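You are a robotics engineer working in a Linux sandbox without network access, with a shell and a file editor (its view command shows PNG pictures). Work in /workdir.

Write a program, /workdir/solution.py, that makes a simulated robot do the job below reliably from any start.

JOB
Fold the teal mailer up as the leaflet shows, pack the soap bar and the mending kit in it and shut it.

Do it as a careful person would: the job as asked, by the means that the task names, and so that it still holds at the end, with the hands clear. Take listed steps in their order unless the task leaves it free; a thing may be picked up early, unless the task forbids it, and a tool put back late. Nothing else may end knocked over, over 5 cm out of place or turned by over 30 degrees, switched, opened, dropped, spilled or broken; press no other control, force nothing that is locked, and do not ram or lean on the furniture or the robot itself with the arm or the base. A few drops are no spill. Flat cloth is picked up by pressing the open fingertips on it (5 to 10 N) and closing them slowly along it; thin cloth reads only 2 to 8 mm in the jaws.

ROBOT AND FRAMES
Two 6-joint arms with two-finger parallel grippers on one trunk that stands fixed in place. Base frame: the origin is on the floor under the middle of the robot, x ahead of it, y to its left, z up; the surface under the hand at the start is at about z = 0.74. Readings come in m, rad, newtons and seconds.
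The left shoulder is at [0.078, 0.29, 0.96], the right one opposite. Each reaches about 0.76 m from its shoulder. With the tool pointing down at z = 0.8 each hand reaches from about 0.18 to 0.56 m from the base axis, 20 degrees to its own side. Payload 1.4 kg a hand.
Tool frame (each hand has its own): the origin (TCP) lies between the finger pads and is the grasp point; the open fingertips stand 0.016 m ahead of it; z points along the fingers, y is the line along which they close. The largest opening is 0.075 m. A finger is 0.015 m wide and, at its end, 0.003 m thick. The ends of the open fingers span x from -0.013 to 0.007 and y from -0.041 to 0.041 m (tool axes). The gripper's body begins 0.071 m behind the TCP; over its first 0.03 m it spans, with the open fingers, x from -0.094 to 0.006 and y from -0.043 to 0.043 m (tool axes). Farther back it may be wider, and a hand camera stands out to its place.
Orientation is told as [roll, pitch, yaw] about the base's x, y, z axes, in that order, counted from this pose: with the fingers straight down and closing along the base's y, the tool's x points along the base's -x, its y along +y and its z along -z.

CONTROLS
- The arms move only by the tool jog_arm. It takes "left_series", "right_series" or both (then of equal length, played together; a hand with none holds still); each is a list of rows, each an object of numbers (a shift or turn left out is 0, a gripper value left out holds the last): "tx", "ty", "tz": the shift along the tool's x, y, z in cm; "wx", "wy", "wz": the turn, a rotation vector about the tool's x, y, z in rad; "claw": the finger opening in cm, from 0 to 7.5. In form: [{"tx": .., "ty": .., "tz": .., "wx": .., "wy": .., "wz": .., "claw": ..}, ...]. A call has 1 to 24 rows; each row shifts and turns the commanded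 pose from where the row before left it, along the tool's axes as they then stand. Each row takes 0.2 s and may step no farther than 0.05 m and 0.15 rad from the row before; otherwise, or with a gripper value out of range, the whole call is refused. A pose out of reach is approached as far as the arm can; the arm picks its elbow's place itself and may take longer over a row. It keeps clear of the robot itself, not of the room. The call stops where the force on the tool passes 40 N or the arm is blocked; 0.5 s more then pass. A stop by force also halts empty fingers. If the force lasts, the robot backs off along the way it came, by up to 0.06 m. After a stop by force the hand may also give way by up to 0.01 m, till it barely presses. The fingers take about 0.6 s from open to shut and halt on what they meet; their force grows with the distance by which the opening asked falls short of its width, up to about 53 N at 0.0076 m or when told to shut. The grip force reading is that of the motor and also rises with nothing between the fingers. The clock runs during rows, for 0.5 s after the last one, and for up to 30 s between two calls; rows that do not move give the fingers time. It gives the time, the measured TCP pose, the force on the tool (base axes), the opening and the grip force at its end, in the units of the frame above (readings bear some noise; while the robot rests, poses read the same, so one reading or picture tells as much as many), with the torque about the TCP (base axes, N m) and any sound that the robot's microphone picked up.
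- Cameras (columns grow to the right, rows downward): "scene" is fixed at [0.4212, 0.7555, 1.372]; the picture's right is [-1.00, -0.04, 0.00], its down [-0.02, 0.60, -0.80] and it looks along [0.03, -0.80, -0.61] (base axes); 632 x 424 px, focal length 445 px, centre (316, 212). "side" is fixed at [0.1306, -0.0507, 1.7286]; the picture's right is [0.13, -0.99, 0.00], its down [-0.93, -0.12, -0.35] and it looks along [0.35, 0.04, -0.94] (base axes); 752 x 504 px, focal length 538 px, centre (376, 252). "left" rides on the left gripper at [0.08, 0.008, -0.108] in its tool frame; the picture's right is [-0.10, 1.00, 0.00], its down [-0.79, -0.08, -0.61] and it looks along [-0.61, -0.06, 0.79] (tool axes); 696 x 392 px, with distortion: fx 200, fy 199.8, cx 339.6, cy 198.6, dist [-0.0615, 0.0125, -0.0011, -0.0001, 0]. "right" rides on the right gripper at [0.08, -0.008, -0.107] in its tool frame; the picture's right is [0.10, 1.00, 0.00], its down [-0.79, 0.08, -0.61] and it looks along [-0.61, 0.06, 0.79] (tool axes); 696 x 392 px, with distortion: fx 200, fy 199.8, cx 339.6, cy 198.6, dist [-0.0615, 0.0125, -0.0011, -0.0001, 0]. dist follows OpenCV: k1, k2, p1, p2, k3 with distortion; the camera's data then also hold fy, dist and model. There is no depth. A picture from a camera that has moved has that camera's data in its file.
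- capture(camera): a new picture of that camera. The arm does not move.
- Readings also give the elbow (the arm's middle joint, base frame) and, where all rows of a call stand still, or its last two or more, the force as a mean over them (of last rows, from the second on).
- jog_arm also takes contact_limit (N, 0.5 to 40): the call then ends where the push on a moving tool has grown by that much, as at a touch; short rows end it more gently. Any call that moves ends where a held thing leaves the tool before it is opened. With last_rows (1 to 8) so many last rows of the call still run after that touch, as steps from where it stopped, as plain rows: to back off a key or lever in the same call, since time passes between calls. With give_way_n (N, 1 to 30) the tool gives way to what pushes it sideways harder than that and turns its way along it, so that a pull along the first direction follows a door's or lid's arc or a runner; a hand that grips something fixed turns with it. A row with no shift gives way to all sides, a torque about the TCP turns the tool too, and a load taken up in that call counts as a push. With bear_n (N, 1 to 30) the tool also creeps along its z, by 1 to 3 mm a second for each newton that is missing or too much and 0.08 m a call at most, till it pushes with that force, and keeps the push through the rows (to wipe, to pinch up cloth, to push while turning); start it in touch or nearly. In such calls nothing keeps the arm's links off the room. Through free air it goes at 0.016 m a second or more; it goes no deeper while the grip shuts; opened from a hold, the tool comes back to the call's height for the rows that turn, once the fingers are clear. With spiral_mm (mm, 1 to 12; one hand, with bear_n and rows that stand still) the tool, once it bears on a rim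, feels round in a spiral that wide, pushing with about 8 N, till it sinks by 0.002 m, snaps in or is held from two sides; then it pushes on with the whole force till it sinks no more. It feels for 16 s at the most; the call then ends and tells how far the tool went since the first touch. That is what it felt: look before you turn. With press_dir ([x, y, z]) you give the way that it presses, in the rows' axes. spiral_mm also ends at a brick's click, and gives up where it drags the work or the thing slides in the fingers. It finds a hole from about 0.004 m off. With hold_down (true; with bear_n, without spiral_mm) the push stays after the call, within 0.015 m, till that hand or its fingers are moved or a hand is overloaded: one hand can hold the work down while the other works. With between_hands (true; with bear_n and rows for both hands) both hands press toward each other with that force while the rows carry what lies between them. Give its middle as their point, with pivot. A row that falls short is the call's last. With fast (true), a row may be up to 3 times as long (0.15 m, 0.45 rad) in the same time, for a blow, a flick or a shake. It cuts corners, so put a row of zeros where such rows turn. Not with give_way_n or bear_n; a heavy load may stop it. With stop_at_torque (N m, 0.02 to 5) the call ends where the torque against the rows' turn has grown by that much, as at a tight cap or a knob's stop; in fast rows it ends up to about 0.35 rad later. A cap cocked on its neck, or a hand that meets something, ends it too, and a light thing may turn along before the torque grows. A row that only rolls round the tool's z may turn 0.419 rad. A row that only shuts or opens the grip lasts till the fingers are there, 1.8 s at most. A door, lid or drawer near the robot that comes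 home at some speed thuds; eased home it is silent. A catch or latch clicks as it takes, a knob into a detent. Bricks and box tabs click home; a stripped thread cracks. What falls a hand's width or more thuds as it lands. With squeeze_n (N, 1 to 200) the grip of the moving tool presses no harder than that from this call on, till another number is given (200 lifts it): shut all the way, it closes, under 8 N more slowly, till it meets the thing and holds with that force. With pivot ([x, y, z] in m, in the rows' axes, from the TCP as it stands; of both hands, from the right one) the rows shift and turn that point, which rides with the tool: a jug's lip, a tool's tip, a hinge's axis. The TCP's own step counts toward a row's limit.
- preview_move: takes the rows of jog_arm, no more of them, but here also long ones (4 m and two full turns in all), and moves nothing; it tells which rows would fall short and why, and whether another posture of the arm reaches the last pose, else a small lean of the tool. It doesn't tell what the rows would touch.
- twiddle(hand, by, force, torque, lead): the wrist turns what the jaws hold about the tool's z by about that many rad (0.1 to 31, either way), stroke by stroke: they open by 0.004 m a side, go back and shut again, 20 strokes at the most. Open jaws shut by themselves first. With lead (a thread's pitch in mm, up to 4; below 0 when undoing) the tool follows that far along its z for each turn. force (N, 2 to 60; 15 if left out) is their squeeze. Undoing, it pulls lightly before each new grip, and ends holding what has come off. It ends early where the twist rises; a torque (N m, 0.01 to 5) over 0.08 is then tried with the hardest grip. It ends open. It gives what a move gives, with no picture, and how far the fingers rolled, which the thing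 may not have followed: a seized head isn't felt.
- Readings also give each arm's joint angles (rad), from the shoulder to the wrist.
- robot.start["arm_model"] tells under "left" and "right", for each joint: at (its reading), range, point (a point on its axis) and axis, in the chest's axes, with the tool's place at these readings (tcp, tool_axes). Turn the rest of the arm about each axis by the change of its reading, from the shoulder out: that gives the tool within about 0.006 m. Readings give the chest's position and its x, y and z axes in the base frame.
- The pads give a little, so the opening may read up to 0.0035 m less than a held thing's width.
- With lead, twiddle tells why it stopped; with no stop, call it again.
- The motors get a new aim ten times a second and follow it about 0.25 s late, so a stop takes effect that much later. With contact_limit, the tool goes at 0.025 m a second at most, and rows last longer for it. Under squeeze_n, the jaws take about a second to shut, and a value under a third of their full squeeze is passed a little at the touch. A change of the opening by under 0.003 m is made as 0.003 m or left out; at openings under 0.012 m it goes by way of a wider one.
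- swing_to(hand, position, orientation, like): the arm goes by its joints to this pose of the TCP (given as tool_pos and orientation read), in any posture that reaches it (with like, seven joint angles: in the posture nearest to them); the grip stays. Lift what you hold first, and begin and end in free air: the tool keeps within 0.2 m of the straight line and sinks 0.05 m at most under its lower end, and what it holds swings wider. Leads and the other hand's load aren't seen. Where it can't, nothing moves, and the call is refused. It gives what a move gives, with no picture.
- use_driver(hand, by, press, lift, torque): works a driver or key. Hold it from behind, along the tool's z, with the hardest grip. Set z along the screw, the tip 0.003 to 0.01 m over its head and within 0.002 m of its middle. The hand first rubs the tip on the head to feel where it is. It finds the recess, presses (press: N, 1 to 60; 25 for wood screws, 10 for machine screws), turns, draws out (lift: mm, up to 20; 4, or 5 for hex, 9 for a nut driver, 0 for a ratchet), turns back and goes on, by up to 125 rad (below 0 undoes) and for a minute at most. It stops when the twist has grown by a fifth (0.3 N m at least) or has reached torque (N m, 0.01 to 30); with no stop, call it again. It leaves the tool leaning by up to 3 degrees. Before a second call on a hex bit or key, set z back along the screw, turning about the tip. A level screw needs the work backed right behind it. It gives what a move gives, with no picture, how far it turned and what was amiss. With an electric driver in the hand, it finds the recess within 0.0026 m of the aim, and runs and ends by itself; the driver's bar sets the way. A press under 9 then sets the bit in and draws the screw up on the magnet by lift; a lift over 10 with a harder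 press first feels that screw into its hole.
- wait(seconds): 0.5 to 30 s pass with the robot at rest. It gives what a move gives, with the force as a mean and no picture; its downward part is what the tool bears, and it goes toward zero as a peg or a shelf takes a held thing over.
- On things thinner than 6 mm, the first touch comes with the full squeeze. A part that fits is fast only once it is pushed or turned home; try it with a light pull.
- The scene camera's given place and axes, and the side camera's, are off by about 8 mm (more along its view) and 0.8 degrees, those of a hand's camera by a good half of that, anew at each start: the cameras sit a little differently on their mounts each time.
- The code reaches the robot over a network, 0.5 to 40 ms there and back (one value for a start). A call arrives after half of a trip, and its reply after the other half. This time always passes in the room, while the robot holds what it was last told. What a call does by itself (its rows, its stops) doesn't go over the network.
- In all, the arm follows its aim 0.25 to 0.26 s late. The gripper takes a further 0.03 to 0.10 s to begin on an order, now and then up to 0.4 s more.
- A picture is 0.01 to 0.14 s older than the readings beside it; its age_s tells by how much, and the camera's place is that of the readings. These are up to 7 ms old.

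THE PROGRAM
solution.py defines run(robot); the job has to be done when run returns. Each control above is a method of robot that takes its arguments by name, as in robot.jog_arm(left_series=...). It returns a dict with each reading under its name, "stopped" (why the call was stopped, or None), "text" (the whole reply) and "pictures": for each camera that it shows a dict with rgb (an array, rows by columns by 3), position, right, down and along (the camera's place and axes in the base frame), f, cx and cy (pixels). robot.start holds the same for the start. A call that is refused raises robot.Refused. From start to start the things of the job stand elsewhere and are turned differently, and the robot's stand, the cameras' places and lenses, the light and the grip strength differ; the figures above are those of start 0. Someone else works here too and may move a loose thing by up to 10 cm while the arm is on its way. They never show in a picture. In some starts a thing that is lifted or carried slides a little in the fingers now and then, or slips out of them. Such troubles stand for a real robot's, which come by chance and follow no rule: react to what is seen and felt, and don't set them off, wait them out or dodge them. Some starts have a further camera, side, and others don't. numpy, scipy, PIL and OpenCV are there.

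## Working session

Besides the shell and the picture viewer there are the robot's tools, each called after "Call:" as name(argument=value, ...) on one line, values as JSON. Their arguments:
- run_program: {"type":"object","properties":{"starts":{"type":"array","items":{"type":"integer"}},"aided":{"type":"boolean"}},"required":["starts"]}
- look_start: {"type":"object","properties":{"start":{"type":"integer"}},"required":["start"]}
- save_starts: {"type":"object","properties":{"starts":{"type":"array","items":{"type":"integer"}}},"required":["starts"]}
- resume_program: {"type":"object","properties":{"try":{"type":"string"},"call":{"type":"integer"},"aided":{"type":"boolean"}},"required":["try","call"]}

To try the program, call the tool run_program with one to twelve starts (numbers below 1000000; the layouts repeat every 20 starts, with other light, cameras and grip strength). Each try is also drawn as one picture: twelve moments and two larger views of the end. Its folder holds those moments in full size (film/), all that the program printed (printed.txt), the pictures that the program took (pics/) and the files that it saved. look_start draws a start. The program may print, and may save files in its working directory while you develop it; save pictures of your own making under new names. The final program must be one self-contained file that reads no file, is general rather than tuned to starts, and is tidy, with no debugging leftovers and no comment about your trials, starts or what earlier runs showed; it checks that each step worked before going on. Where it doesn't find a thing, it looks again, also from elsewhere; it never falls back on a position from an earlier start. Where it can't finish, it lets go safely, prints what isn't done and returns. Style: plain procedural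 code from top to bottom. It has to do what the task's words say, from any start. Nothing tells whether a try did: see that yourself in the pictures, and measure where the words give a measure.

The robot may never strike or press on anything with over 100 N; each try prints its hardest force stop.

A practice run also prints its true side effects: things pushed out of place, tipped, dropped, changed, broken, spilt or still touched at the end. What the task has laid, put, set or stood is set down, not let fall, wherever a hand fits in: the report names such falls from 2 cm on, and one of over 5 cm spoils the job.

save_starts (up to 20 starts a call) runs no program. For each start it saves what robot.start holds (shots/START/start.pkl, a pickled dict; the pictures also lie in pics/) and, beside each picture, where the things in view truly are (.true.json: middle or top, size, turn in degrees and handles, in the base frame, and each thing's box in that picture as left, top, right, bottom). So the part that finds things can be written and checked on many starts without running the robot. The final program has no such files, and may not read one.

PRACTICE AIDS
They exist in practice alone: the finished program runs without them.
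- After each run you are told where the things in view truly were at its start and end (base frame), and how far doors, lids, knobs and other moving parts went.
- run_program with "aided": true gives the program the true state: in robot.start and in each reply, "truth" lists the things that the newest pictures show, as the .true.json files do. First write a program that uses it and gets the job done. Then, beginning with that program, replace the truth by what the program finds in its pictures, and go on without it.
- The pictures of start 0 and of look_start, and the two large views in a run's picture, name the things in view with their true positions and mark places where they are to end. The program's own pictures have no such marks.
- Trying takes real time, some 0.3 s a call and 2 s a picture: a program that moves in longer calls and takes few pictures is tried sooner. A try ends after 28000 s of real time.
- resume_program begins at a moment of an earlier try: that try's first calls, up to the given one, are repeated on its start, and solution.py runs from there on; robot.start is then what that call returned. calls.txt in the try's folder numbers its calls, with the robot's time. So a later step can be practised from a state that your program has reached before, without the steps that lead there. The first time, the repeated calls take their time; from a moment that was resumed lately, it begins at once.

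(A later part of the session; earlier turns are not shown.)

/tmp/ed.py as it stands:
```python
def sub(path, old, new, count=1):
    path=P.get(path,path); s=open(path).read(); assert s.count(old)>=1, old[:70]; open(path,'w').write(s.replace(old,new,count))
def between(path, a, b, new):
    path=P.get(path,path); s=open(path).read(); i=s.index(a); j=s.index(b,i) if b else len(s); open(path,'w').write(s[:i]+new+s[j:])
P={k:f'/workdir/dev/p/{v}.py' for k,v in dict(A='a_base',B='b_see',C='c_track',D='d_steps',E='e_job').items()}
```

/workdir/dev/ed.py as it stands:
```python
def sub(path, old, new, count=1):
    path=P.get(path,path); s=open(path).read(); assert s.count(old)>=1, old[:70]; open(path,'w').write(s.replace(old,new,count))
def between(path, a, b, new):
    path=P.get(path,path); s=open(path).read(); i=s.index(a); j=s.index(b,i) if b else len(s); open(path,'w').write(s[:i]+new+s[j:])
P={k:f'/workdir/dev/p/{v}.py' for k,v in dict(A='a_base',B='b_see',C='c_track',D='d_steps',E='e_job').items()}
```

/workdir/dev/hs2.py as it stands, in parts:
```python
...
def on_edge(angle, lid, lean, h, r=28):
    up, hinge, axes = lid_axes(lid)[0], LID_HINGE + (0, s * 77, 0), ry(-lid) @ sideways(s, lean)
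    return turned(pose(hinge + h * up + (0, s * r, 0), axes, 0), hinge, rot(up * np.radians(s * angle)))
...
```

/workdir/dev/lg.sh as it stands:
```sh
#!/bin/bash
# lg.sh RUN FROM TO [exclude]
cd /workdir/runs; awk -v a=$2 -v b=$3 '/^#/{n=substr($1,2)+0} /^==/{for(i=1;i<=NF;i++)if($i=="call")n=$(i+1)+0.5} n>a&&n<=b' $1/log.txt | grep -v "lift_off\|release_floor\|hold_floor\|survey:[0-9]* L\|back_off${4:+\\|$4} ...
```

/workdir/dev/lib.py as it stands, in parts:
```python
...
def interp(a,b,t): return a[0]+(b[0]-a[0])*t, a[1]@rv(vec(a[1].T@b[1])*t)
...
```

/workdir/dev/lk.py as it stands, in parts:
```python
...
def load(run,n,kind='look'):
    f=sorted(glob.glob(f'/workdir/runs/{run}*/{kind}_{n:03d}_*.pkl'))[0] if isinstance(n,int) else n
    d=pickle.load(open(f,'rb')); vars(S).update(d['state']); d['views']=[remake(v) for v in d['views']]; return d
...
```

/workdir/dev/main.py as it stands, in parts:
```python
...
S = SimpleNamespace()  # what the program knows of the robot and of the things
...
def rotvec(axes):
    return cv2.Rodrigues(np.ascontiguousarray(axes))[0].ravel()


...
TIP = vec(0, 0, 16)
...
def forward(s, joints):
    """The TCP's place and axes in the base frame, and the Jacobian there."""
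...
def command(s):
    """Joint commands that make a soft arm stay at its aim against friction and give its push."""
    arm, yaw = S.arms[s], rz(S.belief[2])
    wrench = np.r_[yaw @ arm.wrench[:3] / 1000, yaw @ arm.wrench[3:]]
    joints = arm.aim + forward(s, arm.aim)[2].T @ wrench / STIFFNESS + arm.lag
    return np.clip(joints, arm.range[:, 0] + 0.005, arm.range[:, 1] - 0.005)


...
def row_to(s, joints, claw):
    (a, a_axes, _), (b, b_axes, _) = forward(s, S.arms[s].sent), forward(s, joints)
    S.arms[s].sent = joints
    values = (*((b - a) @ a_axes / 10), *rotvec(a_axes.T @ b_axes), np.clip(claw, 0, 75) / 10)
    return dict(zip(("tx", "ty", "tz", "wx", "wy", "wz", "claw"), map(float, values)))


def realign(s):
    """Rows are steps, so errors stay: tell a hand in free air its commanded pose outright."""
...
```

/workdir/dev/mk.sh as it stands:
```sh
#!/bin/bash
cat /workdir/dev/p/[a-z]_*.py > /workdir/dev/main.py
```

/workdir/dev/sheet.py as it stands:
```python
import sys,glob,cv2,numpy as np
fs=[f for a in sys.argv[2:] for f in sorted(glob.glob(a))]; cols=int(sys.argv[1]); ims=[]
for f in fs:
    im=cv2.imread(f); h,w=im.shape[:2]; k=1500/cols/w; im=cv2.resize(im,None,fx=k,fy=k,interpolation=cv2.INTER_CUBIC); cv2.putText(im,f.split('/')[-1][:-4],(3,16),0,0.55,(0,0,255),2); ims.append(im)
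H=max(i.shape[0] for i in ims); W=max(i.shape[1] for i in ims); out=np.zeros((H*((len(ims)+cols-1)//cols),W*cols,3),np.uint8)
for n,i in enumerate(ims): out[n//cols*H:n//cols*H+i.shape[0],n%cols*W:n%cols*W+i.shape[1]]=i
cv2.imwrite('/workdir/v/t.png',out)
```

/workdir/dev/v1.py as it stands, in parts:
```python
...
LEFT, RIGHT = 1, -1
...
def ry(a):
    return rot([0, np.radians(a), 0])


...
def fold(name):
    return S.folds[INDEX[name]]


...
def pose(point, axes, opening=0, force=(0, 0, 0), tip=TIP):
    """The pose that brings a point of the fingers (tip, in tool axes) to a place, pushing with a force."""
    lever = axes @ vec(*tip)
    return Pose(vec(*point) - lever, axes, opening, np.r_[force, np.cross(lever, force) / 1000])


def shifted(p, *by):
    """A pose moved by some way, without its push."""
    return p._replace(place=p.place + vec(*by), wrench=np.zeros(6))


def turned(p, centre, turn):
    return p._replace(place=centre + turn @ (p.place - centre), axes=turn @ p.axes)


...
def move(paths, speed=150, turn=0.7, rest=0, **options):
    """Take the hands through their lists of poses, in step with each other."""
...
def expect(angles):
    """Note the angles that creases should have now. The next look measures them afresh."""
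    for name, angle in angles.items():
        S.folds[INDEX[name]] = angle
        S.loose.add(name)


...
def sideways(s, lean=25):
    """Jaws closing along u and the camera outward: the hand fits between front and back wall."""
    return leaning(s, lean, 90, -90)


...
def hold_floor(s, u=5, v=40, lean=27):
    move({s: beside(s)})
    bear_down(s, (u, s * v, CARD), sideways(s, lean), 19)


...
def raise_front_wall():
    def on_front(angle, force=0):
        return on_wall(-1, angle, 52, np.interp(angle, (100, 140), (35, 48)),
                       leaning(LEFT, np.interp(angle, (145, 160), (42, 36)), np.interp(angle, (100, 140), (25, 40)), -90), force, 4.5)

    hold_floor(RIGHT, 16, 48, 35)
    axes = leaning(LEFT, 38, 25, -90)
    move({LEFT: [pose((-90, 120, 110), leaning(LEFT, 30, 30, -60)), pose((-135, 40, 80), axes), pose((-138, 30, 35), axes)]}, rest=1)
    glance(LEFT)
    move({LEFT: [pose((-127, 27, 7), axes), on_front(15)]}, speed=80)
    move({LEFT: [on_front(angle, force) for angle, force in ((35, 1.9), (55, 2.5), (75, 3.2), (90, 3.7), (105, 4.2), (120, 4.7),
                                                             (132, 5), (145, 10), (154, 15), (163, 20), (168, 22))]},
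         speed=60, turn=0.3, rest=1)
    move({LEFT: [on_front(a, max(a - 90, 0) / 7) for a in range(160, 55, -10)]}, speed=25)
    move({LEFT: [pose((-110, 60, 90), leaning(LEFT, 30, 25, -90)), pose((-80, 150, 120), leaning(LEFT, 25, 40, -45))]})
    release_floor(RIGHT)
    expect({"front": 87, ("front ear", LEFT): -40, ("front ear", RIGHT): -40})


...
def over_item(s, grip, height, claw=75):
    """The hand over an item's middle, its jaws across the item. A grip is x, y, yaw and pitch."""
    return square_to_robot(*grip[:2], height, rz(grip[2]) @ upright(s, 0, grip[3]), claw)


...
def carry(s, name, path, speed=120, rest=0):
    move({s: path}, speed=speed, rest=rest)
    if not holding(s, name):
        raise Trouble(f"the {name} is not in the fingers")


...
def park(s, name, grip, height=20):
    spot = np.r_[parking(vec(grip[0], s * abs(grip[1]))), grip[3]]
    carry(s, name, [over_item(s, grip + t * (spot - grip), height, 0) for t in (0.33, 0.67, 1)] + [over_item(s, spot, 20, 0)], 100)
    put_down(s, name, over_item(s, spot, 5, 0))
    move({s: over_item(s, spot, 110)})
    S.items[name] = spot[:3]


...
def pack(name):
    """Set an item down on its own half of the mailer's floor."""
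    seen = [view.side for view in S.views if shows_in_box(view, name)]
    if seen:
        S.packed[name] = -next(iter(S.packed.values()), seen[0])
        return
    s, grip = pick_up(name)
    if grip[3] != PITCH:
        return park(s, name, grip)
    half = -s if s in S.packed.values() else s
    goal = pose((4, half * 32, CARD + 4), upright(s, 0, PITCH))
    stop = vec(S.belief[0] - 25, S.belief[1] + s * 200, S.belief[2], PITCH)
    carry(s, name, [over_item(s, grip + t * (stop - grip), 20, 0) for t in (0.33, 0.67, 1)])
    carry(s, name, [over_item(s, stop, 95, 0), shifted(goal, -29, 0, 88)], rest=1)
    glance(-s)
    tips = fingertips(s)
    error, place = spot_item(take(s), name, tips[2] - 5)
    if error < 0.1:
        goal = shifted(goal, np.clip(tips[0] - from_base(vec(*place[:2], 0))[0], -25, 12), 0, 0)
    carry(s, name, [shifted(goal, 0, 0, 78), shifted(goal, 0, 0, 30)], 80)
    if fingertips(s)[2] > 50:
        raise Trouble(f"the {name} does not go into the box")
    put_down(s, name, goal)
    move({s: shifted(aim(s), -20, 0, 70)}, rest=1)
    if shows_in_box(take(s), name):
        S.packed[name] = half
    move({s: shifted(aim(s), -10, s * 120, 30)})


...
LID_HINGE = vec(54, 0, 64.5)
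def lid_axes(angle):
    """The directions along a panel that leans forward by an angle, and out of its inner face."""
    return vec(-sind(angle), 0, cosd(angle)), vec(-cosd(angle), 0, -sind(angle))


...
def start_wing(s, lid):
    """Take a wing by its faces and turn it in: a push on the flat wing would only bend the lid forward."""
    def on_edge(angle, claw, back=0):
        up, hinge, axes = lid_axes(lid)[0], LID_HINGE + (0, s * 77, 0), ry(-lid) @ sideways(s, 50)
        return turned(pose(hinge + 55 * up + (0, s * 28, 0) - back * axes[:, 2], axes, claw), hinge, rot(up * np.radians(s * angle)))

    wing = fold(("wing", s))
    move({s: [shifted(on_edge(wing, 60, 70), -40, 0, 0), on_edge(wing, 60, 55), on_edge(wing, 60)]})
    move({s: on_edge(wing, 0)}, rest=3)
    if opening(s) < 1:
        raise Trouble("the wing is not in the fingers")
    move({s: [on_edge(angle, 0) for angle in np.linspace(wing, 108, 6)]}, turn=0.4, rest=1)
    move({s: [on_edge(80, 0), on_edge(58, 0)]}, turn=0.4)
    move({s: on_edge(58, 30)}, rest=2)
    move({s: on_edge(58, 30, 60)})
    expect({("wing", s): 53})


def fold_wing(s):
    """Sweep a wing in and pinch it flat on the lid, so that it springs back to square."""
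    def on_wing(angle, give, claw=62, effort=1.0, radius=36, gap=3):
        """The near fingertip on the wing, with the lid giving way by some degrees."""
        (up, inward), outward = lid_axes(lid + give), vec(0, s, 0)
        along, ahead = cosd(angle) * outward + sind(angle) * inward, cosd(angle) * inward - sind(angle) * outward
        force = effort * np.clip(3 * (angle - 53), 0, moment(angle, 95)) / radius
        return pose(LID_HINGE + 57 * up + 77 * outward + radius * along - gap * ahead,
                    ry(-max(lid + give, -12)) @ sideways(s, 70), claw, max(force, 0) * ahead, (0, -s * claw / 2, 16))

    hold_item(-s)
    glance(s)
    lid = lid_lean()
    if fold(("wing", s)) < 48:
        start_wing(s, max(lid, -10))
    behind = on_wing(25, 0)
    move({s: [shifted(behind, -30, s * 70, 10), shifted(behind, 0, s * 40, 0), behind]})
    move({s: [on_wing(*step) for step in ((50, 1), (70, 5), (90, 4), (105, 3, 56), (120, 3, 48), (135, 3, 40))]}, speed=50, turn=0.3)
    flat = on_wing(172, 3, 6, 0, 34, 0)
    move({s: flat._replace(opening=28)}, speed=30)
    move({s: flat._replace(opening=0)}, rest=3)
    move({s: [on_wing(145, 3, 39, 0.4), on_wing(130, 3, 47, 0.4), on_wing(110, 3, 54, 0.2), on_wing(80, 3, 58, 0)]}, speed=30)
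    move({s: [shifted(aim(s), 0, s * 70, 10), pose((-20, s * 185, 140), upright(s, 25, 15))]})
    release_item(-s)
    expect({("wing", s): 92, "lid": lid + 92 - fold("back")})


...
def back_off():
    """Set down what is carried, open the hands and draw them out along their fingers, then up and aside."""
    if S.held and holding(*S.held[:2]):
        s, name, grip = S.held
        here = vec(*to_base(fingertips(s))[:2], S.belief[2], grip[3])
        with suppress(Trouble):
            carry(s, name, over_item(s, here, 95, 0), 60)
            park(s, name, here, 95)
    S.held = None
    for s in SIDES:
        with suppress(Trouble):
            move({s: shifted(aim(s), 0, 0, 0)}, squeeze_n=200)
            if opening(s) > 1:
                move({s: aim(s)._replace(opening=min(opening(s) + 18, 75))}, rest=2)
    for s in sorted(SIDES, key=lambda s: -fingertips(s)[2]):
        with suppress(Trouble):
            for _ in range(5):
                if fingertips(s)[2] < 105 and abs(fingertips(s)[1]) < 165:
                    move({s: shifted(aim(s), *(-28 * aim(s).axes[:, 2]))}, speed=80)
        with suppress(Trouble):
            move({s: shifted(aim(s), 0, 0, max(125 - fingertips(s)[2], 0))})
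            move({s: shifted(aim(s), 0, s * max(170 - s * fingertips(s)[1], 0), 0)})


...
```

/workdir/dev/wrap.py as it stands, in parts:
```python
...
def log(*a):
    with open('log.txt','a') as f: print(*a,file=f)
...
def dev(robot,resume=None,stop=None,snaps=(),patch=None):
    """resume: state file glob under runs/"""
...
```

```bash
cd /workdir/dev; ./lg.sh 099_start22 270 293; python - <<'E'
import pickle,glob,main
for f in sorted(glob.glob('../runs/099_start22/item_2[78]*.pkl')):
    x=pickle.load(open(f,'rb')); print(f,x['name'],x['truth'])
E
ls ../runs/099_start22/pics | sed -n 100,150p | tr '\n' ' '
```

```text
#271 LOOK survey:794 410/477 at 405,-2,0 d5,-2,0 err -5,6,1,1 |  
== packing the soap bar call 271 t=526
#272 pick_up:1334 L-21,342,111 e-1,-1,1 F0,0,0 | B=89 | -5,6,1,1
#273 ITEM soap bar 0.025 385,342,-1 err 11,-4,-2
#274 pick_up:1334 L-23,342,59 e-2,-2,-1 F0,0,0 | -5,6,1,1
#275 ITEM soap bar 0.022 385,341,-1 err 11,-5,-2
#276 pick_up:1346 L-25,340,3 e-4,-3,-2 F0,0,1 | -5,6,1,1
#277 pick_up:1348 L-25,341,3 e-4,-2,-2 F0,0,2 o49.6 | -5,6,1,1
#278 carry:1312 L-23,341,19 e-2,-2,-1 F0,0,1 o49.6 | -5,6,1,1
#279 carry:1312 L-25,201,20 e1,1,0 F0,0,0 o49.0 | -5,6,1,1
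#280 carry:1312 L-27,33,91 e-3,1,-4 F0,0,1 o49.0 | -5,6,1,1
#281 LOOK glance:808<pack:1404 145/206 at 405,-2,0 d0,0,0 err -5,6,1,1 |  
#282 ITEM soap bar 0.107 371,31,-1 err -5,-6,-4
#283 carry:1312 L-1,33,32 e-5,1,-5 F0,0,1 o49.0 | -5,6,1,1
#284 put_down:1354 L-2,32,23 e-6,0,16 F3,-1,-10 o49.0 | -5,6,1,1
#285 put_down:1355 L1,31,7 e-3,-1,0 F1,0,-1 o58.0 | -7,8,1,0
#286 put_down:1357 L3,30,38 e-1,-2,1 F0,0,-1 o58.1 | -7,8,1,0
#287 pack:1413 L-15,31,107 e1,-1,0 F0,0,0 o58.1 | -7,8,1,0
#289 pack:1416 L-25,150,136 e0,-2,-1 F0,0,0 o58.1 | -7,8,1,0
#292 LOOK survey:794 387/473 at 403,0,-1 d-2,2,-1 err -5,6,1,1 |  
== packing the mending kit call 292 t=550
#293 pick_up:1334 R-16,-448,109 e1,0,-1 F0,0,1 | -5,6,1,1
../runs/099_start22/item_271_109.pkl soap bar {'name': 'soap bar', 'centre': [0.374, 0.346, 0.749], 'size': [0.085, 0.05, 0.019], 'yaw': 1.0, 'tilt': 0, 'foot_top_z': [0.74, 0.759]}
../runs/099_start22/item_271_110.pkl soap bar {'name': 'soap bar', 'centre': [0.374, 0.346, 0.749], 'size': [0.085, 0.05, 0.019], 'yaw': 1.0, 'tilt': 0, 'foot_top_z': [0.74, 0.759]}
../runs/099_start22/item_273_111.pkl soap bar {'name': 'soap bar', 'centre': [0.374, 0.346, 0.749], 'size': [0.085, 0.05, 0.019], 'yaw': 1.0, 'tilt': 0, 'foot_top_z': [0.74, 0.759]}
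../runs/099_start22/item_275_112.pkl soap bar {'name': 'soap bar', 'centre': [0.374, 0.346, 0.749], 'size': [0.085, 0.05, 0.019], 'yaw': 1.0, 'tilt': 0, 'foot_top_z': [0.74, 0.759]}
../runs/099_start22/item_282_114.pkl soap bar {'name': 'soap bar', 'centre': [0.376, 0.037, 0.82], 'size': [0.085, 0.05, 0.019], 'yaw': 3.0, 'tilt': 1, 'foot_top_z': [0.81, 0.831]}
171_right.png 177_left.json 177_left.png 191_left.json 191_left.png 192_right.json 192_right.png 198_left.json 198_left.png 216_left.json 216_left.png 217_right.json 217_right.png 223_left.json 223_left.png 238_left.json 238_left.png 249_left.json 249_left.png 250_right.json 250_right.png 256_right.json 256_right.png 269_left.json 269_left.png 270_right.json 270_right.png 276_right.json 276_right.png 291_right.json 291_right.png 301_left.json 301_left.png 302_right.json 302_right.png 304_left.json 304_left.png 305_right.json 305_right.png 312_left.json 312_left.png 313_right.json 313_right.png 315_left.json 315_left.png 317_left.json 317_left.png 323_right.json 323_right.png 324_left.json 324_left.png 
```

```bash
cd /workdir/dev; python - <<'E'
from ed import *
sub('D','''up, hinge, axes = lid_axes(lid)[0], LID_HINGE + (0, s * 77, 0), ry(-lid) @ sideways(s, 50)
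        return turned(pose(hinge + 55 * up''','''up, hinge, axes = lid_axes(lid)[0], LID_HINGE + (0, s * 77, 0), ry(-lid) @ sideways(s, 40)
        return turned(pose(hinge + 66 * up''')
sub('D','np.linspace(wing, 108, 6)','np.linspace(wing, 100, 6)')
sub('D','''[on_edge(80, 0), on_edge(58, 0)]}, turn=0.4)
    move({s: on_edge(58, 30)}, rest=2)
    move({s: on_edge(58, 30, 60)})
    expect({("wing", s): 53})''','''[on_edge(75, 0), on_edge(53, 0)]}, turn=0.4)
    move({s: on_edge(53, 30)}, rest=2)
    move({s: on_edge(53, 30, 60)})
    expect({("wing", s): 49})''')
sub('D','3 * (angle - 53)','3 * (angle - 49)')
sub('D','fold(("wing", s)) < 48','fold(("wing", s)) < 44')
sub('D','''np.interp(angle, (100, 140), (35, 48)),''','''np.interp(angle, (100, 140), (35, 53)),''')
sub('D','''np.interp(angle, (100, 140), (25, 40)), -90)''','''np.interp(angle, (100, 140), (25, 45)), -90)''')
sub('D','hold_floor(RIGHT, 16, 48, 35)','hold_floor(RIGHT, 18, 51, 36)')
sub('D','[over_item(s, stop, 95, 0), shifted(goal, -29, 0, 88)]','[over_item(s, stop, 105, 0), shifted(goal, -29, 0, 98)]')
sub('D','[shifted(goal, 0, 0, 78), shifted(goal, 0, 0, 30)]','[shifted(goal, 0, 0, 88), shifted(goal, 0, 0, 30)]')
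sub('E','''carry(s, name, over_item(s, here, 95, 0), 60)
            park(s, name, here, 95)''','''carry(s, name, over_item(s, here, 105, 0), 60)
            park(s, name, here, 105)''')
E
./mk.sh; python dry.py 4f | grep apart; python corner.py "[(22,22,8),(22,-22,-8),(-22,22,-8),(-22,-22,8),(22,22,-8),(22,-22,8)]"; ls ../runs/099_start22/state*
```

```text
   raise_back_wall:1058<run:1640  apart (24, 'cam/body')
   raise_back_wall:1058<run:1640  apart (25, 'cam/body')
   raise_front_wall:1091<run:1640  apart (29, 'g1/body')
   raise_front_wall:1094<run:1640  apart (28, 'g1/body')
   latch_side:1225<lock_side:1254  apart (28, 'body/g-1')
   latch_side:1225<lock_side:1254  apart (28, 'g-1/body')
   fold_tuck:1505<run:1640  apart (28, 'body/g1')
   steer:362<shut_lid:1534  apart (28, 'cam/g-1')
   steer:362<shut_lid:1534  apart (28, 'cam/g-1')
   steer:362<shut_lid:1534  apart (28, 'cam/g-1')
   shut_lid:1538<run:1640  apart (28, 'cam/g-1')
  ROW fold_wing:1486 {'tx': 0.121986057509193, 'ty': -0.204893504724591, 'tz': 0.016831753461220417, 'wx': 0.019365421105234988, 'wy': 0.0656773658236583, 'wz': -0.16433639190397584, 'claw': 5.4375}
  ROW fold_wing:1486 {'tx': 0.11766472074539572, 'ty': 0.1907968929273624, 'tz': 0.011107084363605736, 'wx': -0.01865240018508619, 'wy': 0.06303669379648451, 'wz': 0.15928087307650543, 'claw': 5.4375}
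../runs/099_start22/state_0.pkl
../runs/099_start22/state_109.pkl
../runs/099_start22/state_127.pkl
../runs/099_start22/state_142.pkl
../runs/099_start22/state_160.pkl
../runs/099_start22/state_183.pkl
../runs/099_start22/state_21.pkl
../runs/099_start22/state_213.pkl
../runs/099_start22/state_231.pkl
../runs/099_start22/state_261.pkl
../runs/099_start22/state_271.pkl
../runs/099_start22/state_292.pkl
../runs/099_start22/state_313.pkl
../runs/099_start22/state_335.pkl
../runs/099_start22/state_357.pkl
../runs/099_start22/state_36.pkl
../runs/099_start22/state_373.pkl
../runs/099_start22/state_403.pkl
../runs/099_start22/state_46.pkl
../runs/099_start22/state_56.pkl
../runs/099_start22/state_64.pkl
../runs/099_start22/state_84.pkl
../runs/099_start22/state_99.pkl
```

```bash
cd /workdir/dev; python - <<'E'
from ed import *
between('A','def row_to(s, joints, claw):','def realign(s):','''def row_to(s, joints, claw):
    """The next row toward a joint command. What is too much for one row is left to the following ones."""
    def step():
        (a, a_axes, _), (b, b_axes, _) = forward(s, arm.sent), forward(s, joints)
        return (b - a) @ a_axes / 10, rotvec(a_axes.T @ b_axes)

    arm = S.arms[s]
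    joints = arm.sent + (joints - arm.sent) / max(1, *(np.linalg.norm(step(), axis=1) / (4.7, 0.14)))
    values, arm.sent = np.r_[*step(), np.clip(claw, 0, 75) / 10], joints
    return dict(zip(("tx", "ty", "tz", "wx", "wy", "wz", "claw"), values.tolist()))


''')
E
./mk.sh; grep -n -A22 "^def row_to" main.py; python corner.py "[(22,22,8),(22,-22,-8),(-22,22,-8),(-22,-22,8),(22,22,-8),(22,-22,8)]"; cat ed.py
```

```text
407:def row_to(s, joints, claw):
408-    """The next row toward a joint command. What is too much for one row is left to the following ones."""
409-    def step():
410-        (a, a_axes, _), (b, b_axes, _) = forward(s, arm.sent), forward(s, joints)
411-        return (b - a) @ a_axes / 10, rotvec(a_axes.T @ b_axes)
412-
413-    arm = S.arms[s]
414-    joints = arm.sent + (joints - arm.sent) / max(1, *(np.linalg.norm(step(), axis=1) / (4.7, 0.14)))
415-    values, arm.sent = np.r_[*step(), np.clip(claw, 0, 75) / 10], joints
416-    return dict(zip(("tx", "ty", "tz", "wx", "wy", "wz", "claw"), values.tolist()))
417-
418-
419-def realign(s):
420-    """Rows are steps, so errors stay: tell a hand in free air its commanded pose outright."""
421-    arm = S.arms[s]
422-    place, axes, _ = forward(s, arm.sent)
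423-    call("swing_to", hand=HAND[s], position=(place / 1000).tolist(), like=np.insert(arm.sent, 2, 0).tolist(),
424-         orientation=Rotation.from_matrix(axes @ DOWN).as_euler("xyz").tolist())
425-    arm.adrift = False
426-
427-
428-# ---------------------------------------------------------------- seeing the mailer
429-
def sub(path, old, new, count=1):
    path=P.get(path,path); s=open(path).read(); assert s.count(old)>=1, old[:70]; open(path,'w').write(s.replace(old,new,count))
def between(path, a, b, new):
    path=P.get(path,path); s=open(path).read(); i=s.index(a); j=s.index(b,i) if b else len(s); open(path,'w').write(s[:i]+new+s[j:])
P={k:f'/workdir/dev/p/{v}.py' for k,v in dict(A='a_base',B='b_see',C='c_track',D='d_steps',E='e_job').items()}
```

```bash
cd /workdir/dev; python - <<'E'
from ed import *
sub('A','''    values, arm.sent = np.r_[*step(), np.clip(claw, 0, 75) / 10], joints
    return dict(zip(("tx", "ty", "tz", "wx", "wy", "wz", "claw"), values.tolist()))''','''    values, arm.sent = np.append(step(), np.clip(claw, 0, 75) / 10), joints
    return dict(zip(("tx", "ty", "tz", "wx", "wy", "wz", "claw"), values.tolist()))''')
E
./mk.sh; cat > droptest.py <<'E'
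import wrap, main as M
from main import *
def setup(drops):
    """drops: name -> list of v at which the item is let go on its way over the wall"""
    carry0=M.carry
    def carry(s,name,path,speed=120,rest=0):
        if rest==1 and drops.get(name):
            v=drops[name].pop(0); a,b=path; va,vb=(s*(p.place+p.axes@TIP)[1] for p in path); t=(va-v)/(va-vb)
            mid=a._replace(place=a.place+t*(b.place-a.place)); M.move({s:[a,mid]},speed=speed); M.move({s:mid._replace(opening=56)},rest=1); wrap.log('DROP',name,v)
            path=[b]
        return carry0(s,name,path,speed,rest)
    M.carry=carry
E
cat > ../solution.py <<'E'
import sys; sys.path.insert(0,'/workdir/dev')
from wrap import dev
import droptest
def run(robot):
    droptest.setup({'soap bar':[190,125],'mending kit':[95]})
    dev(robot,resume='099_start22/state_271.pkl',stop='tuck',snaps=('back_off',))
E
```

```text
(no output)
```

Call:
resume_program(try="runs/099_start22", call=271, aided=true)

```text
start 22: the program crashed; ended at 526 s after 0 calls; force stops 0; side effects: none; picture: runs/101_start22/film.png
truly, at the start (base frame, m): teal mailer middle [0.393, -0.157, 0.741], turned -78.0 degrees; soap bar middle [0.365, 0.246, 0.749], turned 29.0 degrees; teal mailer inside top [0.397, -0.156, 0.743], turned -78.0 degrees; mending kit middle [0.381, -0.439, 0.749], turned 48.0 degrees; teal mailer left front ear middle [0.288, -0.069, 0.741], turned to -0.0 degrees (shut 90.0, open 0.0); teal mailer left inner wall middle [0.353, 0.028, 0.741], turned to 0.0 degrees (shut 90.0, open 0.0); teal mailer left wall top middle [0.36, -0.006, 0.741], turned to 0.0 degrees (shut 90.0, open 0.0); teal mailer left outer wall middle [0.368, -0.04, 0.741], turned to -0.0 degrees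 (shut 90.0, open 0.0); teal mailer right front ear middle [0.334, -0.281, 0.741], turned to -0.0 degrees (shut 90.0, open 0.0); teal mailer left back ear middle [0.452, -0.033, 0.741], turned to 0.0 degrees (shut 90.0, open 0.0); teal mailer front wall middle [0.31, -0.175, 0.741], turned to 0.0 degrees (shut 90.0, open 0.0); teal mailer right outer wall middle [0.418, -0.274, 0.741], turned to -0.0 degrees (shut 90.0, open 0.0); teal mailer right wall top middle [0.426, -0.309, 0.741], turned to 0.0 degrees (shut 90.0, open 0.0); teal mailer right inner wall middle [0.433, -0.342, 0.741], turned to 0.0 degrees (shut 90.0, open 0.0); teal mailer right back ear middle [0.498, -0.246, 0.741], turned to 0.0 degrees (shut 90.0, open 0.0); teal mailer back wall middle [0.477, -0.139, 0.741], turned to -0.0 degrees (shut 90.0, open 0.0)
truly, at the end (base frame, m): teal mailer middle [0.4, 0.004, 0.741], turned -89.0 degrees; soap bar middle [0.374, 0.346, 0.749], turned 1.0 degrees; teal mailer inside top [0.404, 0.005, 0.743], turned -89.0 degrees; mending kit middle [0.381, -0.439, 0.749], turned 48.0 degrees; teal mailer right wall top middle [0.401, -0.081, 0.805], turned to 81.0 degrees (shut 90.0, open 0.0); teal mailer left wall top middle [0.398, 0.09, 0.805], turned to 80.4 degrees (shut 90.0, open 0.0); teal mailer left lid wing middle [0.466, 0.105, 0.856], turned to 15.4 degrees (shut 90.0, open 0.0); teal mailer right lid wing middle [0.476, -0.094, 0.853], turned to -1.1 degrees (shut 90.0, open 0.0); teal mailer right front ear middle [0.371, -0.081, 0.772], turned to 89.5 degrees (shut 90.0, open 0.0); teal mailer left front ear middle [0.368, 0.089, 0.772], turned to 89.5 degrees (shut 90.0, open 0.0); teal mailer right outer wall middle [0.402, -0.084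, 0.773], turned to 89.6 degrees (shut 90.0, open 0.0); teal mailer left outer wall middle [0.398, 0.093, 0.773], turned to 89.6 degrees (shut 90.0, open 0.0); teal mailer right inner wall middle [0.401, -0.077, 0.775], turned to 98.3 degrees (shut 90.0, open 0.0); teal mailer left inner wall middle [0.398, 0.086, 0.775], turned to 98.8 degrees (shut 90.0, open 0.0); teal mailer right back ear middle [0.432, -0.08, 0.772], turned to 89.5 degrees (shut 90.0, open 0.0); teal mailer left back ear middle [0.429, 0.09, 0.772], turned to 89.5 degrees (shut 90.0, open 0.0)
truly, parts that move: teal mailer left front ear turns from 90 (shut) to 0 (open) degrees: -0 at the start, -78.3 to 168.6 on the way, 89.5 at the end; teal mailer left inner wall turns from 90 (shut) to 0 (open) degrees: 0 at the start, 0 to 109.8 on the way, 98.8 at the end; teal mailer left wall top turns from 90 (shut) to 0 (open) degrees: 0 at the start, 0 to 98.5 on the way, 80.4 at the end; teal mailer left outer wall turns from 90 (shut) to 0 (open) degrees: -0 at the start, -3.6 to 90.4 on the way, 89.6 at the end; teal mailer right front ear turns from 90 (shut) to 0 (open) degrees: -0 at the start, -78.3 to 172 on the way, 89.5 at the end; teal mailer left back ear turns from 90 (shut) to 0 (open) degrees: 0 at the start, -78 to 172 on the way, 89.5 at the end; teal mailer front wall turns from 90 (shut) to 0 (open) degrees: 0 at the start, 0 to 161.6 on the way, 89.1 at the end; teal mailer right outer wall turns from 90 (shut) to 0 (open) degrees: -0 at the start, -0 to 90.4 on the way, 89.6 at the end
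Traceback (most recent call last):
  File "solution.py", line 6, in run
    dev(robot,resume='099_start22/state_271.pkl',stop='tuck',snaps=('back_off',))
    ~~~^^^^^^^^^^^^^^^^^^^^^^^^^^^^^^^^^^^^^^^^^^^^^^^^^^^^^^^^^^^^^^^^^^^^^^^^^^
  File "/workdir/dev/wrap.py", line 85, in dev
    M.run(robot); mark('end')
    ~~~~~^^^^^^^
  File "/workdir/dev/main.py", line 1645, in run
    attempt(what, action)
    ~~~~~~~^^^^^^^^^^^^^^
  File "/workdir/dev/wrap.py", line 70, in attempt
    mark(what); return attempt0(what,*a,**k)
                       ~~~~~~~~^^^^^^^^^^^^^
  File "/workdir/dev/main.py", line 1625, in attempt
    action()
    ~~~~~~^^
  File "/workdir/dev/main.py", line 1403, in pack
    s, grip = pick_up(name)
              ~~~~~~~^^^^^^
  File "/workdir/dev/main.py", line 1337, in pick_up
    place = find_item(name)
  File "/workdir/dev/main.py", line 1283, in find_item
    error, place = best(S.views)
                   ~~~~^^^^^^^^^
  File "/workdir/dev/main.py", line 1281, in best
    return min([spot_item(view, name) for view in views] + list(others), key=lambda found: found[0])
ValueError: min() iterable argument is empty
```

```bash
cd /workdir; cat > solution.py <<'E'
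import sys; sys.path.insert(0,'/workdir/dev')
from wrap import dev
import droptest, main as M
def run(robot):
    droptest.setup({'soap bar':[190,125],'mending kit':[95]})
    dev(robot,resume='099_start22/state_271.pkl',stop='tuck',snaps=('back_off',),patch=M.survey)
E
```

```text
(no output)
```

Call:
resume_program(try="runs/099_start22", call=271, aided=true)

```text
start 22: the program ran to its end; ended at 664 s after 165 calls; force stops 0; side effects: care soap was dropped, not set down; soap bar was let fall 10 cm into its place; picture: runs/102_start22/film.png
truly, at the start (base frame, m): teal mailer middle [0.393, -0.157, 0.741], turned -78.0 degrees; soap bar middle [0.365, 0.246, 0.749], turned 29.0 degrees; teal mailer inside top [0.397, -0.156, 0.743], turned -78.0 degrees; mending kit middle [0.381, -0.439, 0.749], turned 48.0 degrees; teal mailer left front ear middle [0.288, -0.069, 0.741], turned to -0.0 degrees (shut 90.0, open 0.0); teal mailer left inner wall middle [0.353, 0.028, 0.741], turned to 0.0 degrees (shut 90.0, open 0.0); teal mailer left wall top middle [0.36, -0.006, 0.741], turned to 0.0 degrees (shut 90.0, open 0.0); teal mailer left outer wall middle [0.368, -0.04, 0.741], turned to -0.0 degrees (shut 90.0, open 0.0); teal mailer right front ear middle [0.334, -0.281, 0.741], turned to -0.0 degrees (shut 90.0, open 0.0); teal mailer left back ear middle [0.452, -0.033, 0.741], turned to 0.0 degrees (shut 90.0, open 0.0); teal mailer front wall middle [0.31, -0.175, 0.741], turned to 0.0 degrees (shut 90.0, open 0.0); teal mailer right outer wall middle [0.418, -0.274, 0.741], turned to -0.0 degrees (shut 90.0, open 0.0); teal mailer right wall top middle [0.426, -0.309, 0.741], turned to 0.0 degrees (shut 90.0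, open 0.0); teal mailer right inner wall middle [0.433, -0.342, 0.741], turned to 0.0 degrees (shut 90.0, open 0.0); teal mailer right back ear middle [0.498, -0.246, 0.741], turned to 0.0 degrees (shut 90.0, open 0.0); teal mailer back wall middle [0.477, -0.139, 0.741], turned to -0.0 degrees (shut 90.0, open 0.0)
truly, at the end (base frame, m): teal mailer middle [0.46, 0.019, 0.824], turned -78.0 degrees; soap bar middle [0.352, 0.145, 0.749], turned 1.0 degrees; teal mailer inside top [0.463, 0.021, 0.825], turned -78.0 degrees; mending kit middle [0.381, -0.439, 0.749], turned 48.0 degrees; teal mailer right wall top middle [0.453, 0.05, 0.926], turned to 81.0 degrees (shut 90.0, open 0.0); teal mailer right lid wing middle [0.516, 0.106, 0.956], turned to -1.1 degrees (shut 90.0, open 0.0); teal mailer tuck flap middle [0.521, 0.213, 0.886], turned to -0.8 degrees (shut 90.0, open 0.0); teal mailer lid middle [0.508, 0.138, 0.861], turned to -20.2 degrees (shut 90.0, open 0.0); teal mailer right outer wall middle [0.46, 0.02, 0.918], turned to 89.6 degrees (shut 90.0, open 0.0); teal mailer front wall middle [0.4, 0.036, 0.835], turned to 89.5 degrees (shut 90.0, open 0.0); teal mailer left wall top middle [0.441, 0.104, 0.764], turned to 93.5 degrees (shut 90.0, open 0.0); teal mailer back wall middle [0.506, 0.06, 0.835], turned to 89.4 degrees (shut 90.0, open 0.0); teal mailer left lid wing middle [0.494, 0.171, 0.769], turned to 18.7 degrees (shut 90.0, open 0.0); teal mailer left inner wall middle [0.448, 0.074, 0.758], turned to 85.9 degrees (shut 90.0, open 0.0); teal mailer left outer wall middle [0.447, 0.076, 0.751], turned to 89.6 degrees (shut 90.0, open 0.0)
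truly, parts that move: teal mailer left front ear turns from 90 (shut) to 0 (open) degrees: -0 at the start, -0 to 90 on the way, 90 at the end; teal mailer left inner wall turns from 90 (shut) to 0 (open) degrees: 0 at the start, 0 to 98.8 on the way, 85.9 at the end; teal mailer left wall top turns from 90 (shut) to 0 (open) degrees: 0 at the start, 0 to 94 on the way, 93.5 at the end; teal mailer left outer wall turns from 90 (shut) to 0 (open) degrees: -0 at the start, -0 to 90.4 on the way, 89.6 at the end; teal mailer right front ear turns from 90 (shut) to 0 (open) degrees: -0 at the start, -0 to 89.5 on the way, 89.5 at the end; teal mailer left back ear turns from 90 (shut) to 0 (open) degrees: 0 at the start, 0 to 0 on the way, 0 at the end; teal mailer front wall turns from 90 (shut) to 0 (open) degrees: 0 at the start, 0 to 89.5 on the way, 89.5 at the end; teal mailer right outer wall turns from 90 (shut) to 0 (open) degrees: -0 at the start, -0 to 89.6 on the way, 89.6 at the end
Trouble with packing the soap bar: the soap bar is not in the fingers.
Trouble with packing the soap bar: the soap bar is not in the fingers.
Trouble with packing the soap bar: the soap bar is not in the fingers.
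Stopped: the mailer is not to be seen. Not done: packing the soap bar, packing the mending kit, folding the left wing, folding the right wing, folding the tuck flap, shutting the lid.
```

```bash
cd /workdir/dev; sed 's/<attempt:[0-9]*//; s/ |  | / | /' ../runs/102_start22/log.txt | cut -c1-170 | grep -v "REVIEW\|lift_off" | head -100; python sheet.py 4 '../runs/102_start22/snap*'
```

```text
#272 survey:794 L-38,169,134 e-2,-1,-1 F0,0,1 R-36,-170,134 e-1,0,-1 F0,0,1 | B=89 | -5,6,1,1
#274 LOOK survey:799<run:1633 405/472 at 404,-3,0 d-1,0,0 err -4,7,1,1 |  
== packing the soap bar call 274 t=527 real=4 clicks=0
#275 pick_up:1341 L-22,341,111 e-2,-1,1 F0,0,-1 | -4,7,1,1
#276 ITEM soap bar 0.021 385,342,0 err 11,-4,-1
#277 pick_up:1341 L-25,343,58 e-4,-1,-2 F0,0,1 | -4,7,1,1
#278 ITEM soap bar 0.022 386,341,-1 err 12,-5,-2
#279 pick_up:1353 L-24,342,3 e-4,-1,-2 F0,0,1 | -4,7,1,1
#280 pick_up:1355 L-24,343,3 e-3,0,-2 F0,0,1 o49.6 | -4,7,1,1
#281 carry:1319 L-22,343,19 e-1,-1,-1 F0,0,0 o49.6 | -4,7,1,1
#282 carry:1319 L-29,200,18 e-2,1,-2 F0,0,1 o49.6 | -4,7,1,1
#283 pack:1410 L-29,191,102 e-3,1,-3 F0,0,1 o49.6 | -4,7,1,1
#284 ! pack:1410 heard: thud
#284 pack:1410 L-27,190,103 e-1,0,-2 F0,0,0 o55.7 | -4,7,1,1
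DROP soap bar 190
#285 carry:1319 L-26,32,104 e-1,0,-1 F0,0,0 | -4,7,1,1
PRINT Trouble with packing the soap bar: the soap bar is not in the fingers.
#286 back_off:1563 L-24,30,104 e1,-1,-1 F0,0,0 | -4,7,1,1
#288 back_off:1563 R-34,-170,135 e0,0,0 F0,0,0 | -4,7,1,1
#290 back_off:1565 R-34,-170,135 e0,0,0 F0,0,0 | -4,7,1,1
#292 back_off:1572 R-34,-170,135 e0,0,0 F0,0,0 | -4,7,1,1
#294 back_off:1573 R-34,-170,134 e0,0,-1 F0,0,0 | -4,7,1,1
#296 back_off:1570 L-34,30,132 e1,-2,1 F0,0,-1 | -4,7,1,1
#298 back_off:1572 L-34,30,132 e0,-2,1 F0,0,-1 | -4,7,1,1
#300 back_off:1573 L-35,170,132 e-1,-1,1 F0,0,0 | -4,7,1,1
#302 survey:794 L-36,169,134 e0,-1,-1 F0,1,2 R-36,-170,132 e-2,1,-3 F0,-1,1 | -4,7,1,1
#304 LOOK survey:799<recover:1581 398/465 at 404,-1,0 d0,1,0 err -4,5,1,1 |  
== packing the soap bar call 304 t=552 real=45 clicks=0
#305 pick_up:1341 L-25,190,111 e-1,0,1 F0,0,-1 | -4,5,1,1
#306 ITEM soap bar 0.024 380,188,-1 err 8,-6,-2
#307 pick_up:1341 L-27,190,59 e-2,0,-1 F0,0,1 | -4,5,1,1
#308 ITEM soap bar 0.024 380,188,-1 err 8,-6,-2
#309 pick_up:1353 L-28,189,3 e-3,0,-2 F0,0,1 | -4,5,1,1
#310 pick_up:1355 L-28,190,3 e-3,0,-2 F0,0,1 o49.6 | -4,5,1,1
#311 carry:1319 L-27,188,19 e-2,-1,-1 F0,0,0 o49.6 | -4,5,1,1
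#312 carry:1319 L-31,200,18 e-5,0,-2 F0,0,1 o49.6 | -4,5,1,1
#313 pack:1410 L-28,126,101 e-2,1,-4 F0,0,1 o49.6 | -4,5,1,1
#314 ! pack:1410 heard: thud
#314 pack:1410 L-28,125,101 e-2,0,-4 F0,0,1 o55.7 | -4,5,1,1
DROP soap bar 125
#315 carry:1319 L-25,32,104 e0,0,-1 F0,0,0 | -4,5,1,1
PRINT Trouble with packing the soap bar: the soap bar is not in the fingers.
#316 back_off:1563 L-24,31,104 e0,0,-1 F0,0,0 | -4,5,1,1
#318 back_off:1563 R-37,-171,131 e-3,0,-4 F0,-1,2 | -4,5,1,1
#320 back_off:1565 R-38,-171,131 e-3,0,-4 F0,-1,2 | -4,5,1,1
#322 back_off:1572 R-38,-171,131 e-3,0,-4 F0,-1,2 | -4,5,1,1
#324 back_off:1573 R-40,-171,131 e-5,0,-4 F0,-1,2 | -4,5,1,1
#326 back_off:1570 L-35,32,131 e0,0,0 F0,0,0 | -4,5,1,1
#328 back_off:1572 L-33,30,134 e2,-2,3 F0,0,-1 | -4,5,1,1
#330 back_off:1573 L-35,171,131 e0,0,-1 F0,0,0 | -4,5,1,1
#332 survey:794 L-36,170,134 e0,0,-1 F0,1,1 R-38,-170,131 e-4,0,-4 F0,-1,2 | -4,5,1,1
#334 LOOK survey:799<recover:1581 393/469 at 404,-1,0 d0,1,0 err -4,5,1,1 |  
== sliding the mailer call 334 t=579 real=90 clicks=0
#335 drag:936 L-1,87,95 e-1,1,-1 F0,0,0 o50.0 R-2,-86,95 e-2,0,-1 F0,0,0 o49.8 | -4,5,1,1
#337 LOOK glance:813<drag:937 216/234 at 403,-1,0 d-1,0,0 err -3,5,1,1 |  
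#338 drag:938 L-1,87,67 e-1,1,1 F0,0,-5 o49.8 R-2,-87,66 e-2,-1,0 F0,0,-5 o49.6 | -3,5,1,1
#339 drag:939 L-12,88,67 e1,2,1 F-2,0,-6 o49.8 R-13,-85,66 e-1,0,0 F-2,0,-5 o50.0 | -11,6,1,1
#340 drag:942 L-13,88,67 e1,3,1 F-2,0,-6 o49.8 R-14,-86,66 e-2,-1,0 F-2,0,-4 o50.0 | -12,6,1,2
#341 drag:943 L-12,89,123 e1,2,-1 F0,0,0 o50.0 R-11,-86,123 e1,-2,-1 F0,0,0 o49.8 | -12,6,1,2
#342 survey:794 L-36,170,134 e-1,0,-1 F0,1,2 R-34,-170,134 e1,0,-1 F0,0,1 | 1,5,1,2
#344 LOOK survey:799 400/479 at 396,-1,0 d6,-1,0 err -5,6,1,2 |  
== packing the soap bar call 344 t=596 real=121 clicks=0
#345 pick_up:1341 L-14,123,110 e1,-1,0 F0,0,0 | -5,6,1,2
#346 ITEM soap bar 0.021 381,123,0 err 8,-7,-2
#347 pick_up:1341 L-11,121,69 e4,-3,9 F1,0,-4 | Lt=84 Li=95 | -1,3,1,1
#348 ITEM soap bar 0.023 380,125,0 err 7,-5,-2
#349 pick_up:1353 L31,87,61 e47,-39,56 F4,1,-18 | Lt=94 Li=86 | 45,-30,1,2
#350 pick_up:1355 L10,103,22 e25,-22,17 F-2,3,-1 | Lw=19 | 64,20,84,12 t71
#351 carry:1319 L-9,118,23 e6,-7,3 F0,1,0 | 64,20,84,12 t71
PRINT Trouble with packing the soap bar: the soap bar is not in the fingers.
#352 back_off:1563 L-10,119,23 e5,-6,3 F0,1,-1 | 64,20,84,12 t71
#354 back_off:1563 R-43,-169,133 e-1,-1,-2 F0,0,1 | 64,20,84,12 t71
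#356 back_off:1565 R-43,-170,133 e-1,-1,-2 F0,0,1 | 64,20,84,12 t71
#358 back_off:1572 R-44,-170,133 e-2,-1,-2 F0,0,1 | 64,20,84,12 t71
#360 back_off:1573 R-44,-170,133 e-2,-1,-2 F0,0,1 | 64,20,84,12 t71
#362 back_off:1570 L-26,126,44 e-1,0,-2 F-1,0,1 | 64,20,84,12 t71
#364 back_off:1570 L-40,128,68 e-5,3,-4 F0,0,1 | 64,20,84,12 t71
#366 back_off:1570 L-45,125,98 e1,0,0 F0,0,-1 | 64,20,84,12 t71
#368 back_off:1570 L-56,125,124 e0,0,0 F0,0,0 | 64,20,84,12 t71
#370 back_off:1572 L-56,124,125 e0,-1,0 F0,0,0 | 64,20,84,12 t71
#372 back_off:1573 L-57,168,125 e-1,-2,0 F0,0,0 | 64,20,84,12 t71
#374 survey:794 L-35,169,134 e0,-1,-1 F0,1,1 R-37,-169,133 e-1,1,-2 F0,-1,1 | 64,20,84,12 t71
#376 LOOK survey:799<recover:1581 31/477 at 405,-10,7 d9,-9,7 err 58,22,84,5 t71 | lid=-15(-20) Lt=81(94) Li=98(86) 
#378 LOOK locate:779<survey:801 44/353 at 481,113,-32 d4,-9,-1 err 32,-91,84,44 t71 | Lt=81(94) Li=98(86) 
#378 LOOK locate:779<survey:801 44/348 at 484,115,-32 d-5,-2,7 err 31,-94,84,44 t71 | Lt=81(94) Li=98(86) 
#378 LOOK locate:779<survey:801 27/306 at 518,96,44 d-23,0,9 err -95,-15,84,-32 t71 | Lt=81(94) Li=98(86) 
#379 back_off:1563 L-34,169,134 e0,-1,-1 F0,1,1 | 64,20,84,12 t71
#381 back_off:1565 L-34,169,134 e0,-1,-2 F0,0,1 | 64,20,84,12 t71
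#383 back_off:1563 R-36,-170,134 e0,0,-1 F0,0,1 | 64,20,84,12 t71
#385 back_off:1565 R-36,-170,134 e0,0,-1 F0,0,1 | 64,20,84,12 t71
#387 back_off:1572 R-36,-170,134 e0,0,-1 F0,0,1 | 64,20,84,12 t71
#389 back_off:1573 R-36,-170,134 e1,1,-1 F0,-1,1 | 64,20,84,12 t71
#391 back_off:1572 L-32,169,133 e2,-1,-2 F0,1,1 | 64,20,84,12 t71
#393 back_off:1573 L-31,169,134 e2,-2,-1 F0,1,2 | 64,20,84,12 t71
#395 survey:794 L-34,168,176 e1,-2,1 F0,1,1 R-36,-169,175 e0,1,0 F0,0,1 | 64,20,84,12 t71
#397 LOOK survey:799<recover:1581 25/479 at 401,-10,5 d5,-9,5 err 62,23,84,7 t71 | Lt=81(94) Li=98(86) 
#399 LOOK locate:779<survey:801 61/365 at 486,112,-34 d-7,-6,5 err 31,-92,84,46 t71 | B=94(89) Lt=81(94) Li=98(86) 
#399 LOOK locate:779<survey:801 61/366 at 486,112,-34 d-8,-5,5 err 31,-92,84,46 t71 | B=94(89) Lt=81(94) Li=98(86) 
#399 LOOK locate:779<survey:801 53/432 at 479,99,-34 d-20,-13,-2 err 29,-77,84,46 t71 | Lt=81(94) Li=98(86) Ro=85(90) 
#400 back_off:1563 L-33,168,177 e2,-2,2 F0,1,1 | 64,20,84,12 t71
```

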